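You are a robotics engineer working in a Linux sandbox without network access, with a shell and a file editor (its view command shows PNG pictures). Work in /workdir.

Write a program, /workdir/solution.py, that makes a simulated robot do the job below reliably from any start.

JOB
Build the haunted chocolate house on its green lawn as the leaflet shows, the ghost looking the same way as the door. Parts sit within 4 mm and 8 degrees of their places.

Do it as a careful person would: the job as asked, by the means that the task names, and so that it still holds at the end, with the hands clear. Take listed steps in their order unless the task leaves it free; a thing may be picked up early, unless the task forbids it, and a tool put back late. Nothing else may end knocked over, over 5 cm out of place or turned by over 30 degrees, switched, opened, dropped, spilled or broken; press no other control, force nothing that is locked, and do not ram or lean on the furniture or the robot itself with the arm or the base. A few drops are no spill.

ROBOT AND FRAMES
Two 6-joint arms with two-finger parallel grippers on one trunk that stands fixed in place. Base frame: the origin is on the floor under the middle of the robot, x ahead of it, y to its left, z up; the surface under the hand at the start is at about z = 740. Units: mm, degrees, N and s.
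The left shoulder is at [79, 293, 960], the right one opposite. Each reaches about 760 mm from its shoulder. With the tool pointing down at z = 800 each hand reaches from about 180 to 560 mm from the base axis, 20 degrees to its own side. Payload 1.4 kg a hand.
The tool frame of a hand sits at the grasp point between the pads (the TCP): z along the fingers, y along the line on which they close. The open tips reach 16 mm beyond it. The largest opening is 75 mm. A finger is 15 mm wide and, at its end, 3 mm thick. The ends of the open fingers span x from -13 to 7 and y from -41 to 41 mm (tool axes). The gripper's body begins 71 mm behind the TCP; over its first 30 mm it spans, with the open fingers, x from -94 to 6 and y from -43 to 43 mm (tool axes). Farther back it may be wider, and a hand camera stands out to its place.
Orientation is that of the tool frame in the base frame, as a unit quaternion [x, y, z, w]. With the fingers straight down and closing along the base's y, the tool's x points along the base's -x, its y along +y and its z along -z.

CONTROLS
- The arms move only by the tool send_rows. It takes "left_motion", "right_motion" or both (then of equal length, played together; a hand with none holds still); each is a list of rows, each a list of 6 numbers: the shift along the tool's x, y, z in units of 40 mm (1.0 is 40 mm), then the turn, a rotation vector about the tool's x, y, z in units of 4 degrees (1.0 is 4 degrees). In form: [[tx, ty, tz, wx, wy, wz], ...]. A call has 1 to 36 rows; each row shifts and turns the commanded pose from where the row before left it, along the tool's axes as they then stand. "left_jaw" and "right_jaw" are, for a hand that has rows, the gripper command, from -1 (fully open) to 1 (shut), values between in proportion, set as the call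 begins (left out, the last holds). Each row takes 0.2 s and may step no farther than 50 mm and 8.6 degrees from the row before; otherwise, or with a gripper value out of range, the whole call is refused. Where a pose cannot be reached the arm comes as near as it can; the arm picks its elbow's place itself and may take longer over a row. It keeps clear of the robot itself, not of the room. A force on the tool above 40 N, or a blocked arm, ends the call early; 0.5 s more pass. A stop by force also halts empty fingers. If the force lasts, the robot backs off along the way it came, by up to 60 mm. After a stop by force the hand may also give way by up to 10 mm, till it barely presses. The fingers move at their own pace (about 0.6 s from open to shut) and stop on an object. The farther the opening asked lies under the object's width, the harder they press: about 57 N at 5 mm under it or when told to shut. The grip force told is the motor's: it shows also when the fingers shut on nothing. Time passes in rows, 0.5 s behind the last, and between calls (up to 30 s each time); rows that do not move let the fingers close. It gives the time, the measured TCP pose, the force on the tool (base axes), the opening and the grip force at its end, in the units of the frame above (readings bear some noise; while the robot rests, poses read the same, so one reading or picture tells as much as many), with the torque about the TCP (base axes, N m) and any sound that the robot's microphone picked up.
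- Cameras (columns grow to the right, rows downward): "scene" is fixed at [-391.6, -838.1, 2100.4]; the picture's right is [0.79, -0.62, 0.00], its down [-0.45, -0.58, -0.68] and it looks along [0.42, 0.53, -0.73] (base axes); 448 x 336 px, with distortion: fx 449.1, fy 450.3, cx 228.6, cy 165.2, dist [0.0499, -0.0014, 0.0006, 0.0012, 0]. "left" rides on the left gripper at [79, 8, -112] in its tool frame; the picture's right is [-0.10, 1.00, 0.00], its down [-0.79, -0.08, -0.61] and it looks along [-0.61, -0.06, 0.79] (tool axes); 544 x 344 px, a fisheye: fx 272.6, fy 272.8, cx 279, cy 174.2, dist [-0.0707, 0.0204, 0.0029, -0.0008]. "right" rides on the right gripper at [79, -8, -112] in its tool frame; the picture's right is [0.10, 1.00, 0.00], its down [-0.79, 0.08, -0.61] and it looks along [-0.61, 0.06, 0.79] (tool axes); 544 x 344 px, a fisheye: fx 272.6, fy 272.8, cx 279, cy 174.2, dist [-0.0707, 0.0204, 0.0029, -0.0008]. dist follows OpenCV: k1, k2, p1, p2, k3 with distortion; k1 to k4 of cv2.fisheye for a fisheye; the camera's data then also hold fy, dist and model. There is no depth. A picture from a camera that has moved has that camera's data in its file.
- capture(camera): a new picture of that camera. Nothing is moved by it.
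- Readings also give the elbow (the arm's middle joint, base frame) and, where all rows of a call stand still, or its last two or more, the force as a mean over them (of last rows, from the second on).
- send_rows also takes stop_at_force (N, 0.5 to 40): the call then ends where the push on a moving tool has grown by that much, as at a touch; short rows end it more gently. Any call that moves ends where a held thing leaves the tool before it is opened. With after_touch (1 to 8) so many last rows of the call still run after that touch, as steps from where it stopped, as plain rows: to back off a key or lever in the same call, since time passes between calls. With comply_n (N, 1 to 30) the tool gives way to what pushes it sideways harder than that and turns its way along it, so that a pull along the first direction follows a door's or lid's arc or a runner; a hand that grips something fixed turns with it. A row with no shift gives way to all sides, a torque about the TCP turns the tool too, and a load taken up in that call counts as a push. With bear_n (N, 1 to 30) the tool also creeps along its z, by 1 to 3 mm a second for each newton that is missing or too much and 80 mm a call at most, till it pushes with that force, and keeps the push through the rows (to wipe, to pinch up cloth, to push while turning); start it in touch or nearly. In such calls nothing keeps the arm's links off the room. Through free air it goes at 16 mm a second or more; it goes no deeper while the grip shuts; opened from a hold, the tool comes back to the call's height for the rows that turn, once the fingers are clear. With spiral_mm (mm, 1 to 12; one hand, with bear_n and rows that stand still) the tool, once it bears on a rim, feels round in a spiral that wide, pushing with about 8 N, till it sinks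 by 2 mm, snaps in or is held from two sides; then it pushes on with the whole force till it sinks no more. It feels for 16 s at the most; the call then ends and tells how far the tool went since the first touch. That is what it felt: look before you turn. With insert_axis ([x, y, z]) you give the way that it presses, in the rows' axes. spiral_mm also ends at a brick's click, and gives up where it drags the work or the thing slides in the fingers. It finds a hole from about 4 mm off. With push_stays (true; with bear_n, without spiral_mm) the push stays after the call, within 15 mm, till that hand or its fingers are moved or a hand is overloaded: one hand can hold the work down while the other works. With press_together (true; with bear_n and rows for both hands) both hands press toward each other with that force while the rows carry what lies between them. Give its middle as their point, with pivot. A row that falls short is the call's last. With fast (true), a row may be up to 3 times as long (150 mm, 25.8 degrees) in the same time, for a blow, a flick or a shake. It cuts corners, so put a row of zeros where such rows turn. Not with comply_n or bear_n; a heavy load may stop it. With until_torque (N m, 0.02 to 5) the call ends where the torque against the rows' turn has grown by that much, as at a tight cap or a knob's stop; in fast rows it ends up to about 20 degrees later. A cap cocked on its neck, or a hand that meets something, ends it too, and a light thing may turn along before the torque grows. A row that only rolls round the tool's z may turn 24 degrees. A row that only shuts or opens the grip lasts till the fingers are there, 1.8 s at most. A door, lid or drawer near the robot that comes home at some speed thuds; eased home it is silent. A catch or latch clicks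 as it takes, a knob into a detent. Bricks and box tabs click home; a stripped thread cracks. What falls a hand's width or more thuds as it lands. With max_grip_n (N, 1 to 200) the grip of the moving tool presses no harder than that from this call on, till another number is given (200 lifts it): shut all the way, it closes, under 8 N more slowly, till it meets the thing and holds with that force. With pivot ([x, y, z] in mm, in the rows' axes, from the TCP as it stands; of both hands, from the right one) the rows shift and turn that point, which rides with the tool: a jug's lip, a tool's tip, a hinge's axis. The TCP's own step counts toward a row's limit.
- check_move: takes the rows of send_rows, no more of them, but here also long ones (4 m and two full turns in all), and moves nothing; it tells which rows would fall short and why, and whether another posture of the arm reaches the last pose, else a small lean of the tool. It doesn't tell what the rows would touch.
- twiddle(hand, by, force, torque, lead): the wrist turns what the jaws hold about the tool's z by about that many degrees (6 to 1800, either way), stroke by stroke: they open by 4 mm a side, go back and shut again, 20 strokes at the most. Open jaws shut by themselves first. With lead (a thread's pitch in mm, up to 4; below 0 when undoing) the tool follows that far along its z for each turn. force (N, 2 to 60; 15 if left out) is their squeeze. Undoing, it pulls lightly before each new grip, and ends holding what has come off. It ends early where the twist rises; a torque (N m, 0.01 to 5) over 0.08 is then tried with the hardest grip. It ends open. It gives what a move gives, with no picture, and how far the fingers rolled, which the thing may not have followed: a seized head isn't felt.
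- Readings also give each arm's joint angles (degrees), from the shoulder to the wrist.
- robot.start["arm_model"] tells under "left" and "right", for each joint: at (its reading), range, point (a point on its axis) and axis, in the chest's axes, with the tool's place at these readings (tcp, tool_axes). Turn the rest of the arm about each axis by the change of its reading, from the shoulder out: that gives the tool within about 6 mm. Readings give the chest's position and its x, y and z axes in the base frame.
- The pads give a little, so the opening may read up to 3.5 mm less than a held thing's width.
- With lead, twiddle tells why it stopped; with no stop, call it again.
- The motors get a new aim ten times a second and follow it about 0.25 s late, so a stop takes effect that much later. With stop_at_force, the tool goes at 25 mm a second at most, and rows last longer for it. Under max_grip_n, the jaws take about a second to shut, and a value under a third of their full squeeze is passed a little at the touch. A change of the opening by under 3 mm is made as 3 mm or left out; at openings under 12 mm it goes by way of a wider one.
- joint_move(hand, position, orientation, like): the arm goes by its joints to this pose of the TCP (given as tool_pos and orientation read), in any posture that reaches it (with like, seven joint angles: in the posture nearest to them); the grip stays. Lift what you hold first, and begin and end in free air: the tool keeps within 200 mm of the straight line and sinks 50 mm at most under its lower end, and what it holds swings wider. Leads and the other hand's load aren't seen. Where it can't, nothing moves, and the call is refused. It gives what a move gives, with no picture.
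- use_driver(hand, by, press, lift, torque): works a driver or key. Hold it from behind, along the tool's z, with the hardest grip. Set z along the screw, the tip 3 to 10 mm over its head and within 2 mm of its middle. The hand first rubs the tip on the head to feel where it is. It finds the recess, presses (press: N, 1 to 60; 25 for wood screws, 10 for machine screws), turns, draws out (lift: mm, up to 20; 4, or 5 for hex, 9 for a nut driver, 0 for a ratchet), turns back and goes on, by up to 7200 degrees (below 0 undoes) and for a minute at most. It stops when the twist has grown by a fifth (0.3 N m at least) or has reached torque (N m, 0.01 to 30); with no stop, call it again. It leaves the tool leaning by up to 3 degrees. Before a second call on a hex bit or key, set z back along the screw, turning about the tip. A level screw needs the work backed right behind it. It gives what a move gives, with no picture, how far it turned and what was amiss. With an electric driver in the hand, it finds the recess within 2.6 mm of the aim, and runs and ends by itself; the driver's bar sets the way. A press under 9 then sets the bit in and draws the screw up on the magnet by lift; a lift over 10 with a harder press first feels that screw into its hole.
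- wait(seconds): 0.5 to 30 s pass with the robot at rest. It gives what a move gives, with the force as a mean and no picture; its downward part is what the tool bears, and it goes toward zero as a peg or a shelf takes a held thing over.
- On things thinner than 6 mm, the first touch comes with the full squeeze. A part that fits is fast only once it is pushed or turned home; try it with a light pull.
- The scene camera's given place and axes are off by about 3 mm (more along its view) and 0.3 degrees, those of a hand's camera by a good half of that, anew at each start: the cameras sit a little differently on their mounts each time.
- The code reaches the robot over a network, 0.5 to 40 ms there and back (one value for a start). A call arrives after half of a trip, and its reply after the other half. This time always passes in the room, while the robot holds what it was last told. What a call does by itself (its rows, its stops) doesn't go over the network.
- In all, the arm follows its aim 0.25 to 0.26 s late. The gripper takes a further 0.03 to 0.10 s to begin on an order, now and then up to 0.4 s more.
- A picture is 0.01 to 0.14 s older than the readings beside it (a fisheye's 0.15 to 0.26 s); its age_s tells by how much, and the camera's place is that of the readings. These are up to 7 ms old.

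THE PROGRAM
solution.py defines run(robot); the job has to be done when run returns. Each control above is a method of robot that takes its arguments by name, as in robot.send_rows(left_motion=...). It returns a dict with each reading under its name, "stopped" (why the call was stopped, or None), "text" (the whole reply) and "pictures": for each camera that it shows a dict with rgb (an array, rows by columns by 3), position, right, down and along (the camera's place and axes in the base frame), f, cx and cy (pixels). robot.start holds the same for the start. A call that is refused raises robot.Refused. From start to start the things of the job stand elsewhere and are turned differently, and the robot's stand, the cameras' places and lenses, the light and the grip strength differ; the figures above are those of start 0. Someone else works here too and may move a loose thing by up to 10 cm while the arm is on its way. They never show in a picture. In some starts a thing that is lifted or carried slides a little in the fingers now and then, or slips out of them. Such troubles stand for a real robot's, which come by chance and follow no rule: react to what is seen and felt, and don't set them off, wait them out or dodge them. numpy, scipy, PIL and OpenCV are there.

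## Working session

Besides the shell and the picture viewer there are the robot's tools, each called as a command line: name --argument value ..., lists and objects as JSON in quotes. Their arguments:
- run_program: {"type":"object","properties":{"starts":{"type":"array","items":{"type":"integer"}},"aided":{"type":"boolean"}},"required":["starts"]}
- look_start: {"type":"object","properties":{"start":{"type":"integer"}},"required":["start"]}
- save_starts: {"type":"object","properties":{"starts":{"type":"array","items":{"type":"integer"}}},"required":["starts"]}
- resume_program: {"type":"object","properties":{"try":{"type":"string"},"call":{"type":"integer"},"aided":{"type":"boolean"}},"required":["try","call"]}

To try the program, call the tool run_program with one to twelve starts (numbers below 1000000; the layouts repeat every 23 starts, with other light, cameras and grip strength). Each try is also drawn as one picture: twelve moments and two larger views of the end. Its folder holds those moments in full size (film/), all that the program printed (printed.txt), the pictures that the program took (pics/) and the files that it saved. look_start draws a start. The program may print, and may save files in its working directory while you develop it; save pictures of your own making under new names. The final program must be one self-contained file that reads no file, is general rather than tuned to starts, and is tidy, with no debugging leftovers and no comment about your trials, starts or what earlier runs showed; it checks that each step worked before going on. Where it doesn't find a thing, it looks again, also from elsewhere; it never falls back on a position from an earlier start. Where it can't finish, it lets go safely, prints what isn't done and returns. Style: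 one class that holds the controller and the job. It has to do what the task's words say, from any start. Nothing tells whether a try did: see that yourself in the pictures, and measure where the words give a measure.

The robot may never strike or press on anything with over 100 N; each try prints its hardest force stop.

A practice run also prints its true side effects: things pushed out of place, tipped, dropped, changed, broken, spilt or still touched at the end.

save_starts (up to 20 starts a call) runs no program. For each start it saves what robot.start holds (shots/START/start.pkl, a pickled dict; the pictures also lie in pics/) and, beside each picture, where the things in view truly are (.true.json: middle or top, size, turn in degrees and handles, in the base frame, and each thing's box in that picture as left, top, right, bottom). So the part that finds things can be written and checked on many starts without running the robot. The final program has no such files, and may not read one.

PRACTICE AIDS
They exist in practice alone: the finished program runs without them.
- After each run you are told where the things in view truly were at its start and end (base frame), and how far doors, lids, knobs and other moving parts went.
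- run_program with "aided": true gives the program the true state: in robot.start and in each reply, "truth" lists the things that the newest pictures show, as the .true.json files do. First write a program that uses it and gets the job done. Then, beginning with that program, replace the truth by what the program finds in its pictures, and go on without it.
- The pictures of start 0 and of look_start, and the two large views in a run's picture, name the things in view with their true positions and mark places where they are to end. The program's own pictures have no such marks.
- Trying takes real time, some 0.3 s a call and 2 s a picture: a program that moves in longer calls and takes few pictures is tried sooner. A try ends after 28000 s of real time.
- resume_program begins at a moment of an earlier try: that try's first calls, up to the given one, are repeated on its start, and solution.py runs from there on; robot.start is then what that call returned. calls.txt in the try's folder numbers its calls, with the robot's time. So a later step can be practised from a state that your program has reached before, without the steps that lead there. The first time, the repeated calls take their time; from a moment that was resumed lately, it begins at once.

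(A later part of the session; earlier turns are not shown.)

```bash
cd /workdir && export OMP_NUM_THREADS=1 OPENBLAS_NUM_THREADS=1 && python3 - <<'E'
from ed import F
p=F('p1')
p.sub("sides=8), 'moss')),","sides=8), 'green')),")
p.sub('''    """Points spread over a thing's surface, with their outward normals and their colours."""''','''    """Points spread over a thing's surface, densely on the pumpkin's stem, with their outward normals and colours."""''')
p.sub("""    areas = np.cumsum(length(np.cross(triangles[:, 1] - triangles[:, 0], triangles[:, 2] - triangles[:, 0])))
""","""    colours = np.repeat(shape.colours[:shape.bodies], [len(hull.simplices) for hull in hulls])
    areas = length(np.cross(triangles[:, 1] - triangles[:, 0], triangles[:, 2] - triangles[:, 0]))
    areas = np.cumsum(areas * np.where(colours == COLOUR['green'], 8, 1))
""")
p.sub("""    colours = np.repeat(shape.colours[:shape.bodies], [len(hull.simplices) for hull in hulls])[chosen]
""","")
p.sub("shape.colours[covers.argmax(1)], colours)","shape.colours[covers.argmax(1)], colours[chosen])")
p=F('p2')
p.sub("""        screens = [(gripper(round(arm.gap)), self.place(arm.tool))] + self.body(other, other.joints)
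""","""        screens = [(gripper(round(arm.gap)), self.place(arm.tool)), (ROBOT_TRUNK, np.eye(4)), *self.body(other, other.joints)]
""")
E
time ./fb.sh 026
```

```text
start10 door 179 ok [-0.7 5.1 -0.2] tilt 0/0 84 39 42 40 36 41 38 29 3.0s
start6 door 119 ok [-0. 0.9 -1.4] tilt 0/0 81 35 84 37 38 41 40 36 2.9s
start0 ghos 409 ok [10.5 -4.2 1.5] tilt 0/0 85 22 42 21 21 24 25 20 2.5s
start11 ghos 77 ok [-0.8 -1.2 1.5] tilt 0/0 86 32 36 31 35 43 26 37 2.5s
start3 ghos 82 ok [ 1.9 -3.2 1.9] tilt 0/0 83 34 29 25 25 19 32 25 2.6s
start7 ghos 89 ok [-5.5 6. 2.4] tilt 0/0 41 72 36 28 31 22 28 24 2.5s
start8 ghos 253 ok [-0.3 4.9 1.3] tilt 0/0 81 31 43 32 32 38 30 22 2.3s
start10 moon 75 ok [0.4 5.2 0.3] tilt 138/138 76 68 42 25 38 28 35 35 3.0s
start2 moon 63 NONE [([502.0, 500.0, 804.0], 32)] 28 28 29 32 24 32 38 29
start6 moon 74 BAD [-1.6 1.9 1.6] tilt 86/95 66 45 68 46 44 19 29 20 3.0s
start1 pump 263 BAD [ 0.2 -1.3 0.4] tilt 150/142 66 52 49 40 45 43 36 37 2.7s
start11 pump 161 ok [-1.2 0.3 0.5] tilt 82/82 58 57 58 41 38 42 78 48 2.9s
start3 pump 186 BAD [ 2.8 -1.3 0.7] tilt 178/0 77 65 66 67 57 73 47 47 2.8s
start5 pump 346 BAD [-0.7 1.3 1.4] tilt 162/13 68 68 64 69 59 45 57 48 2.8s
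start7 pump 201 ok [-4.9 5.5 1.4] tilt 81/82 52 57 87 48 51 47 55 44 2.7s
start9 pump 223 ok [0.8 5. 0.8] tilt 86/82 56 48 51 69 36 41 37 42 2.7s
start10 roof 249 ok [1.4 4.1 0. ] tilt 0/0 96 96 29 28 23 22 25 31 3.2s
start2 roof 171 ok [0.2 0.9 0.1] tilt 0/0 97 96 21 28 11 10 39 15 3.3s
start2 roof 231 ok [-0.6 1.4 -0.9] tilt 0/0 89 89 17 11 17 11 19 12 3.3s
start6 roof 191 ok [-1. -0.3 0.6] tilt 0/0 4 8 3 14 2 16 90 17 2.9s
start6 roof 254 ok [-1.1 1.8 0.6] tilt 31/31 9 15 78 27 19 20 68 18 3.1s
start1 side 75 ok [-2. -0.6 0.9] tilt 85/85 85 44 86 50 72 31 38 28 3.1s
start5 side 74 ok [-1.8 1.8 -0.1] tilt 1/0 85 64 84 60 84 69 37 32 3.0s
start9 side 63 ok [-1.7 4.1 1.5] tilt 73/72 80 83 27 53 18 29 20 18 3.2s
start0 spir 315 BAD [14.8 2.8 1. ] tilt 114/115 39 39 41 89 41 36 32 43 2.6s
start4 spir 157 ok [1.8 9.9 1.1] tilt 114/115 89 94 35 42 36 31 34 45 2.8s
start8 spir 182 NONE [([752.0, -57.0, 755.0], 115)] 0 0 16 4 21 36 15 6
start1 tomb 130 NONE [([410.0, 181.0, 762.0], 0), ([462.0, 271.0, 770.0], 0)] 0 8 19 9 9 37 17 26
start5 tomb 174 NONE [([612.0, 423.0, 773.0], 90), ([492.0, 447.0, 770.0], 0)] 0 0 0 0 0 0 0 0
start0 towe 66 ok [ 1.1 -4.9 0.2] tilt 90/90 78 46 66 35 43 32 25 16 2.9s
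start11 towe 193 ok [-0.8 -1.1 0.8] tilt 0/0 74 47 52 40 17 0 0 0 2.9s
start3 towe 391 ok [ 0.9 -2.7 0.1] tilt 0/0 84 31 45 36 45 25 29 33 3.2s
start4 towe 82 ok [0.7 7.8 1.3] tilt 90/90 68 42 61 32 34 39 38 32 3.1s
start7 towe 269 ok [-4.3 5.5 1.1] tilt 0/0 81 32 66 29 62 27 52 13 2.9s
start8 towe 64 ok [2. 2.2 1.3] tilt 0/0 84 47 46 75 42 28 27 17 3.1s
real	1m21.227s
user	2m32.581s
sys	0m1.663s
```

```bash
cd /workdir && export OMP_NUM_THREADS=1 OPENBLAS_NUM_THREADS=1 && cat > a.py <<'E'
import sys
sys.argv=['x','026_start3','pump']
src=open('fb.py').read()
src=src.replace("    t0=time.time();found","""    clues=[b.clues(v) for v in views]
    for s,p in b.lies_shown(th,clues): print('%.2f'%s,apply(p,th.shape.middle)[0],p[:3,2].round(2))
    mid=apply(b.lies_shown(th,clues)[0][1],th.shape.middle)[0]
    print('upright',b.colour_match(th,clues,np.array([shift(mid[0]+x,mid[1]+y,740) for x in (-2,0,2) for y in (-2,0,2)])).round(2).tolist())
    P,N,C=surface('pumpkin');print(len(P),(C==COLOUR['green']).sum())
    t0=time.time();found""")
exec(src)
E
python3 a.py
```

```text
1.95 [ 543.8 -237.3  763.6] [ 0.1 -0.1 -1. ]
1.83 [ 543.8 -237.   764.4] [ 0.2  0.5 -0.8]
1.83 [ 543.1 -237.2  763.4] [ 0.4 -0.4 -0.8]
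1.80 [ 544.7 -237.1  762.3] [ 0.9  0.  -0.5]
1.76 [ 543.1 -238.   762.6] [-0.1 -0.8 -0.6]
1.75 [ 544.  -237.   765.5] [-0.  0.  1.]
1.57 [ 546.7 -237.1  762.6] [0.9 0.5 0. ]
1.55 [ 544.2 -238.9  766.2] [ 0.  -0.9  0.4]
upright [1.399999976158142, 1.4500000476837158, 1.3799999952316284, 1.5199999809265137, 1.690000057220459, 1.440000057220459, 1.4299999475479126, 1.5099999904632568, 1.409999966621399]
172 31
start3 pump 186 BAD [ 2.8 -1.3  0.7] tilt 178/0 77 65 66 58 57 73 47 47 2.6s
```

```bash
cd /workdir && export OMP_NUM_THREADS=1 OPENBLAS_NUM_THREADS=1 && python3 - <<'E'
from ed import F
p=F('p2')
p.cut("    def seek_fallen(self","    def find_edge(",'''    def seek_fallen(self, thing, views):
        """Finds a part in these views, however it lies. It stays unknown unless two views show its outline well."""
        clues, about = {id(view): self.clues(view) for view in views}, adjoint(shift(*thing.shape.middle))
        guesses, blank = self.lies_shown(thing, clues.values()), self.remember()
        best, doubt = (0.0, blank), about @ spread(3, 3, 3, 8, 8, 8 * (thing.kind not in ROUND)) @ about.T
        for _, pose in guesses:
            self.reset(thing, None, pose, doubt)
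            ranked, supports, matches = self.facing(thing, views), [], []
            for view in ranked if len(ranked) >= 2 and self.confirm(thing, ranked) > 0.4 else ():
                supports.append(self.confirm(thing, [view]))
                clues[id(view)].camera = np.linalg.inv(self.place(view.arm.camera)).astype(np.float32)
                matches.append(self.colour_match(thing, [clues[id(view)]], thing.pose[None])[0])
            if sum(support > 0.5 for support in supports) >= 2:
                self.loosen(thing, doubt / 9)
                merit = np.mean(supports) + sum(matches) / len(views) / max(guesses[0][0], 0.1)
                best = max(best, (merit, self.remember()), key=lambda entry: entry[0])
            self.restore(blank)
        return self.settle_on(thing, best[1])

''')
p=F('dev')
p.sub("""        s.trusts.append(super().confirm(thing, views))
        return s.trusts[-1]""","""        support = super().confirm(thing, views)
        if len(views) > 1 or thing.dropped is None: s.trusts.append(support)
        return support""")
E
./fb.sh 026 | grep -E 'pump|BAD|NONE'
```

```text
start2 moon 63 NONE [([502.0, 500.0, 804.0], 32)] 26 28 32 35 24 33 35 28
start6 moon 74 BAD [-1.6 2. 1.2] tilt 86/95 61 42 64 45 41 19 28 20 3.7s
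start1 pump 263 BAD [ 0.1 -1.2 0.2] tilt 150/142 64 53 43 40 44 43 34 37 3.0s
start11 pump 161 ok [-1.2 0.2 0.8] tilt 82/82 57 57 57 43 41 39 76 46 2.9s
start3 pump 186 BAD [ 2.9 -1.3 0.9] tilt 178/0 77 64 69 68 62 71 48 47 3.2s
start5 pump 346 BAD [-0.8 1.6 1.5] tilt 162/13 67 69 62 67 58 45 56 49 3.4s
start7 pump 201 ok [-4.8 5.5 1.6] tilt 81/82 50 55 84 46 51 47 59 51 3.3s
start9 pump 223 ok [0.7 5. 0.9] tilt 86/82 52 50 48 67 37 42 35 40 2.9s
start0 spir 315 BAD [14.9 2.7 0.8] tilt 114/115 41 33 41 87 39 35 33 45 2.8s
start8 spir 182 NONE [([752.0, -57.0, 755.0], 115)] 14 4 20 35 15 8
start1 tomb 130 NONE [([410.0, 181.0, 762.0], 0), ([462.0, 271.0, 770.0], 0)] 11 19 8 7 31 16 23
start5 tomb 174 NONE [([612.0, 423.0, 773.0], 90), ([492.0, 447.0, 770.0], 0)] 
```

```bash
cd /workdir && export OMP_NUM_THREADS=1 OPENBLAS_NUM_THREADS=1 && cat > a.py <<'E'
import sys
sys.argv=['x','026_start3','pump']
src=open('fb.py').read()
src=src.replace("    t0=time.time();found","""    clues=[b.clues(v) for v in views]
    P,N,C=surface('pumpkin');ims=[]
    mem=b.remember()
    for pose in (shift(544,-237,740),shift(544,-237,786)@turn(X,180)):
      b.reset(th,None,pose,spread(3,3,1,2,2,0))
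      row=[]
      for v,c in zip(views,clues):
        s=b.confirm(th,[v]);v.fits=[];s=b.confirm(th,[v]);c.camera=np.linalg.inv(b.place(v.arm.camera)).astype(np.float32)
        px=to_pixels(v.lens,apply(c.camera@th.pose,P));col,ro=(px/3).astype(int).T
        print('%.2f %.2f'%(s,b.colour_match(th,[c],th.pose[None])[0]),c.odds[C,ro,col][C==COLOUR['green']].round(1)[:12],th.pose[:3,3])
        row.append(cv2.getRectSubPix(draw(v,5),(400,400),tuple(5*px.mean(0))))
      ims.append(np.hstack(row));b.restore(mem)
    cv2.imwrite('/tmp/m.png',np.vstack(ims));break
    t0=time.time();found""")
exec(src)
E
python3 a.py
```

```text
0.73 1.72 [0.9 0.4 0.  0.4 0.  0.4 0.4 0.  0.  0.  0.1 0. ] [ 543.7 -237.9  740.1]
0.80 1.77 [0.  0.  0.2 0.  0.4 0.  0.  0.  0.1 0.2 0.1 0.2] [ 544.1 -237.7  740.2]
0.61 1.64 [0.  0.1 0.1 0.1 0.2 0.2 0.1 0.2 0.8 0.1 0.  0. ] [ 543.8 -237.6  740.2]
0.83 1.89 [0. 0. 0. 0. 0. 0. 0. 0. 0. 0. 0. 0.] [ 543.5 -237.   785.9]
0.57 1.62 [0. 0. 0. 0. 0. 0. 0. 0. 0. 0. 0. 0.] [ 543.9 -236.5  786.1]
0.62 1.91 [0. 0. 0. 0. 0. 0. 0. 0. 0. 0. 0. 0.] [ 543.9 -236.3  786.1]
```

View /tmp/m.png

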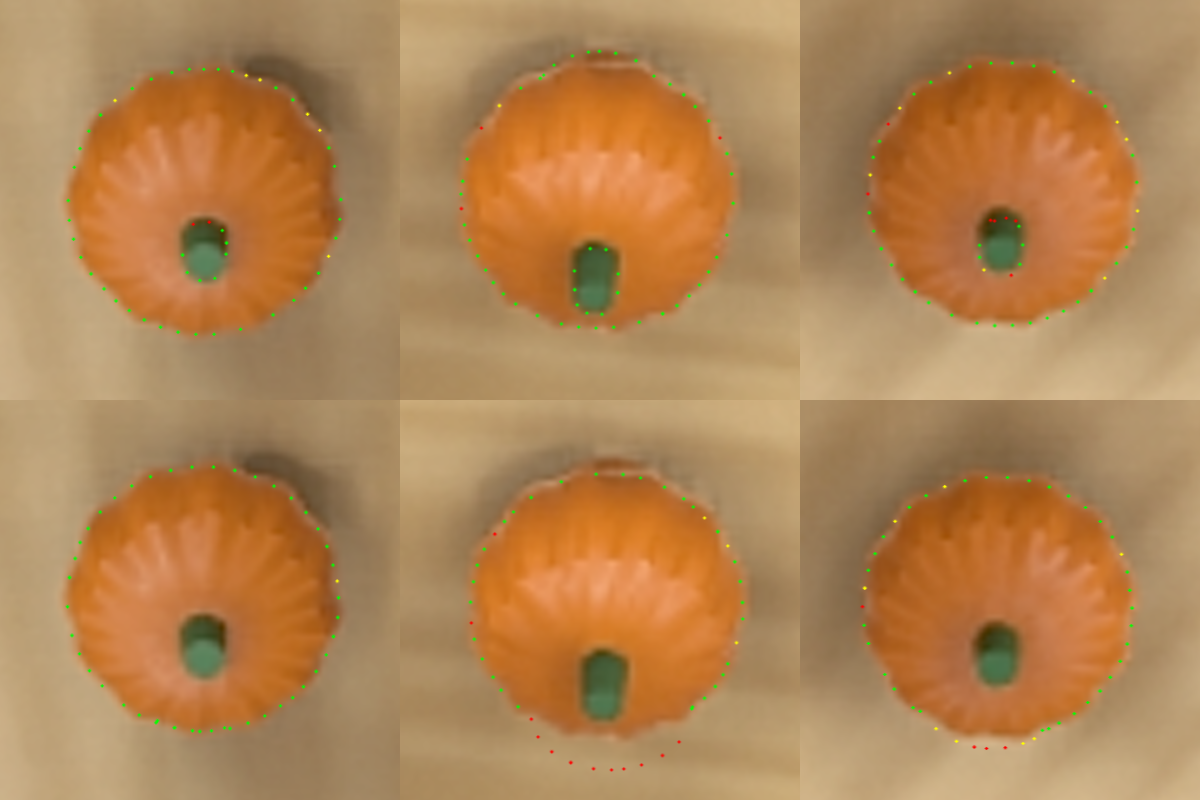

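```bash
cd /workdir && export OMP_NUM_THREADS=1 OPENBLAS_NUM_THREADS=1 && python3 - <<'E'
from ed import F
p=F('p2')
p.sub("""        return Record(camera=camera, lens=view.lens, depth=depth, colour=colour, framed=self.framed(view, pixels),
                      odds=np.array([cv2.blur(odds, (3, 3))[1::3, 1::3] for odds in view.odds]))
""","""        odds = np.array([cv2.blur(odds, (3, 3)) for odds in view.odds])
        odds[COLOUR['green']] = cv2.dilate(odds[[COLOUR['green'], COLOUR['moss']]].sum(0), np.ones((5, 5)))
        return Record(camera=camera, lens=view.lens, depth=depth, colour=colour, framed=self.framed(view, pixels),
                      odds=odds[:, 1::3, 1::3])
""")
E
./fb.sh 026 pump
```

```text
start1 pump 263 BAD [ 0.1 -1.2 0.2] tilt 150/142 64 53 43 56 40 41 50 31 3.2s
start11 pump 161 ok [-0.9 -0.2 1. ] tilt 82/82 49 76 47 51 51 40 39 50 3.1s
start3 pump 186 ok [ 2.8 -1.4 0.8] tilt 1/0 72 70 64 60 64 48 53 45 3.2s
start5 pump 346 BAD [-0.4 1.8 0.3] tilt 166/13 56 71 69 71 58 44 57 49 3.4s
start7 pump 201 ok [-4.8 5.7 1.4] tilt 82/82 84 52 44 48 45 51 41 32 3.2s
start9 pump 223 ok [0.7 5.1 1.2] tilt 81/82 72 52 48 44 48 49 31 36 3.1s
```

```bash
cd /workdir && export OMP_NUM_THREADS=1 OPENBLAS_NUM_THREADS=1 && python3 - <<'E'
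from ed import F
p=F('p2')
p.sub("""            ranked, supports, matches = self.facing(thing, views), [], []
""","""            ranked, supports, merit = self.facing(thing, views), [], 1.0
""")
p.sub("""                matches.append(self.colour_match(thing, [clues[id(view)]], thing.pose[None])[0])
""","""                merit += self.colour_match(thing, [clues[id(view)]], thing.pose[None])[0] / max(guesses[0][0], 0.1)
                merit += (supports[-1] - 0.4) * thing.shown / thing.shape.radius
""")
p.sub("""                merit = np.mean(supports) + sum(matches) / len(views) / max(guesses[0][0], 0.1)
""","")
E
./fb.sh 026 | grep -E 'pump|BAD|NONE'
```

```text
start2 moon 63 NONE [([502.0, 500.0, 804.0], 32)] 26 28 32 35 24 33 35 28
start6 moon 74 BAD [-2.1 2.6 -0.6] tilt 87/95 61 42 64 45 41 19 28 20 3.3s
start1 pump 263 BAD [ 0.1 -1.2 0.2] tilt 150/142 64 53 43 56 40 41 50 31 2.8s
start11 pump 161 ok [-0.9 -0.2 1. ] tilt 82/82 49 76 47 51 51 40 39 50 2.8s
start3 pump 186 ok [ 2.8 -1.4 0.8] tilt 1/0 72 70 64 60 64 48 53 45 3.2s
start5 pump 346 BAD [-0.4 1.8 0.3] tilt 166/13 56 71 69 71 58 44 57 49 3.0s
start7 pump 201 ok [-4.8 5.7 1.4] tilt 82/82 84 52 44 48 45 51 41 32 3.0s
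start9 pump 223 ok [0.7 5.1 1.2] tilt 81/82 72 52 48 44 48 49 31 36 2.4s
start0 spir 315 BAD [14.9 2.7 0.8] tilt 114/115 41 33 41 87 39 35 33 45 2.8s
start8 spir 182 NONE [([752.0, -57.0, 755.0], 115)] 14 4 20 35 15 8
start1 tomb 130 NONE [([410.0, 181.0, 762.0], 0), ([462.0, 271.0, 770.0], 0)] 11 19 8 7 31 16 23
start5 tomb 174 NONE [([612.0, 423.0, 773.0], 90), ([492.0, 447.0, 770.0], 0)] 
```

```bash
cd /workdir && export OMP_NUM_THREADS=1 OPENBLAS_NUM_THREADS=1 && cat > rs.py <<'E'
# why no rescue: rs.py RUN:N ...
from lk import *
Dev.say=lambda *a:None
def loadck(run,n,tag):
    b=Dev(Proxy(type('S',(),dict(start=pickle.load(open('shots/19/start.pkl','rb')),Refused=ValueError))));b.resume(f'runs/{run}/ck{int(n):03d}_{tag}.pkl');b.checkpoint=lambda t:None
    return b
if __name__=='__main__':
  for spec in sys.argv[1:]:
    run,n=spec.split(':');b=loadck(run,n,'rescue')
    part=[p for p in b.parts if p.parent is None and p.pose is not None and not b.upright(p)][-1];pose=part.pose
    P=b.pinches(part);out=[]
    for a in b.arms.values():
        reach=[p for p in P if joint_room(b.joints_for(a, np.array([shift(z=z) for z in (0, 2 * RISE)]) @ pose @ p.pose)).min()>3]
        room=[b.opening(a,part,pose,p)[1] for p in reach]
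        ok=[p for p in reach if b.berth(a,part,pose,p,False)]
        out+=[a.hand,len(reach),'room %.1f'%max(room,default=-9),len(ok)]
    near=sorted((round(float(distances([o],apply(pose,SKINS[part.kind])).min())),next((t.kind for t in b.things if t.shape is o[0]),'space')) for o in b.obstacles(part))[:3]
    t=time.time();plan=Builder.rescue(b,part)
    print(spec,part.kind,apply(pose,part.shape.middle)[0],pose[:3,1].round(2),pose[:3,2].round(2),'low %.1f'%apply(pose,part.shape.corners)[:,2].min(),len(P),out,near,plan and round(plan.cost,1),'%.1fs'%(time.time()-t))
E
python3 rs.py 026_start11:161 026_start9:223 026_start9:63 026_start1:75 026_start6:87 026_start2:133 026_start8:221
```

```text
026_start11:161 pumpkin [ 461.1 -180.   759.2] [-0.8 -0.3  0.5] [ 0.5 -0.9  0.1] low 739.3 62 ['left', 5, 'room 0.0', 0, 'right', 43, 'room 0.0', 0] [(-10, 'spire'), (70, 'block'), (70, 'door gable')] None 0.2s
026_start9:223 pumpkin [ 610.1 -107.6  760. ] [-1.  -0.1  0.1] [ 0.1 -1.   0.2] low 740.2 69 ['left', 0, 'room -9.0', 0, 'right', 8, 'room 0.0', 0] [(-8, 'space'), (70, 'block'), (70, 'door gable')] None 0.1s
026_start9:63 side wall [400.8 247.1 755.2] [0.  0.3 1. ] [ 0.1 -1.   0.3] low 741.3 48 ['left', 21, 'room 0.0', 0, 'right', 0, 'room -9.0', 0] [(0, 'lawn'), (3, 'block'), (25, 'tombstone')] None 0.1s
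026_start1:75 side wall [536.  188.8 747.2] [-0.  -0.1 -1. ] [ 0.1 -1.   0.1] low 740.0 46 ['left', 13, 'room 0.6', 0, 'right', 0, 'room -9.0', 0] [(0, 'lawn'), (3, 'block'), (25, 'door gable')] None 0.1s
026_start6:87 moon gable [594.4 236.9 751.2] [0.1 0.1 1. ] [ 0.7 -0.7 -0. ] low 740.2 16 ['left', 1, 'room 0.0', 0, 'right', 0, 'room -9.0', 0] [(-4, 'lawn'), (50, 'space'), (53, 'block')] None 0.0s
026_start2:133 moon gable [503.2 502.8 802.7] [0.8 0.4 0.5] [-0.5 -0.2  0.8] low 750.3 50 ['left', 48, 'room 0.0', 0, 'right', 0, 'room -9.0', 0] [(-7, 'block'), (-4, 'door gable'), (34, 'side wall')] None 0.2s
026_start8:221 spire [737.2 -62.  760.7] [-0.3 -0.7  0.7] [-0.9  0.3 -0.1] low 739.3 20 ['left', 0, 'room -9.0', 0, 'right', 0, 'room -9.0', 0] [(51, 'space'), (70, 'block'), (70, 'door gable')] None 0.0s
```

```bash
cd /workdir; wc src/*.py; cat build.sh; ls; ls runs | tail -20
```

```text
   220    993   9335 src/dev.py
   494   3198  24822 src/p1.py
   679   4757  40051 src/p2.py
   492   3438  30244 src/p3.py
   546   3178  29068 src/p4.py
  2431  15564 133520 total
#!/bin/bash
# ./build.sh [dev]
cd /workdir; cat src/p1.py src/p2.py src/p3.py src/p4.py > solution.py
if [ -n "$1" ]; then cat src/dev.py >> solution.py; fi
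if [ -n "$2" ]; then cat $2 >> solution.py; fi
a.py
asp.py
asp2.py
base.py
build.sh
cal.pkl
cal1.py
cal2.py
cal3.py
cam.py
cam2.py
carve.py
col.py
col2.py
colours.pkl
colplot.py
cv.py
cw19.pkl
dl.sh
e1.py
e2.py
e3.py
e4.py
e5.py
ed.py
ev.sh
evo.py
face.py
fake.py
fb.py
fb.sh
fc.py
fs.py
geofit.py
geofit2.py
ih.py
ii.py
in2.py
inn.py
ins.py
kin.py
lawnfit.pkl
lg.sh
lk.py
log.pkl
mk.sh
mo.py
montage.py
mv.py
obs.pkl
old
pics
pt.py
pt2.py
pt3.py
pt4.py
pt5.py
pt6.py
pt7.py
ptall.sh
reach.py
res.sh
rp.py
rs.py
rt.py
runs
shots
slip.py
solution.py
src
st.py
st1.py
start0
sup.py
sv.py
t1.py
t10.py
t11.py
t12.py
t2.py
t3.py
t4.py
t5.py
t6.py
t7.py
t8.py
t9.py
top.py
tr.py
truth.py
tt.py
v
vt.py
why.py
x1.py
x2.py
x3.py
xdrop.py
024_start28
024_start29
024_start30
024_start31
024_start32
024_start33
024_start34
025_start19
026_start0
026_start1
026_start10
026_start11
026_start2
026_start3
026_start4
026_start5
026_start6
026_start7
026_start8
026_start9
```

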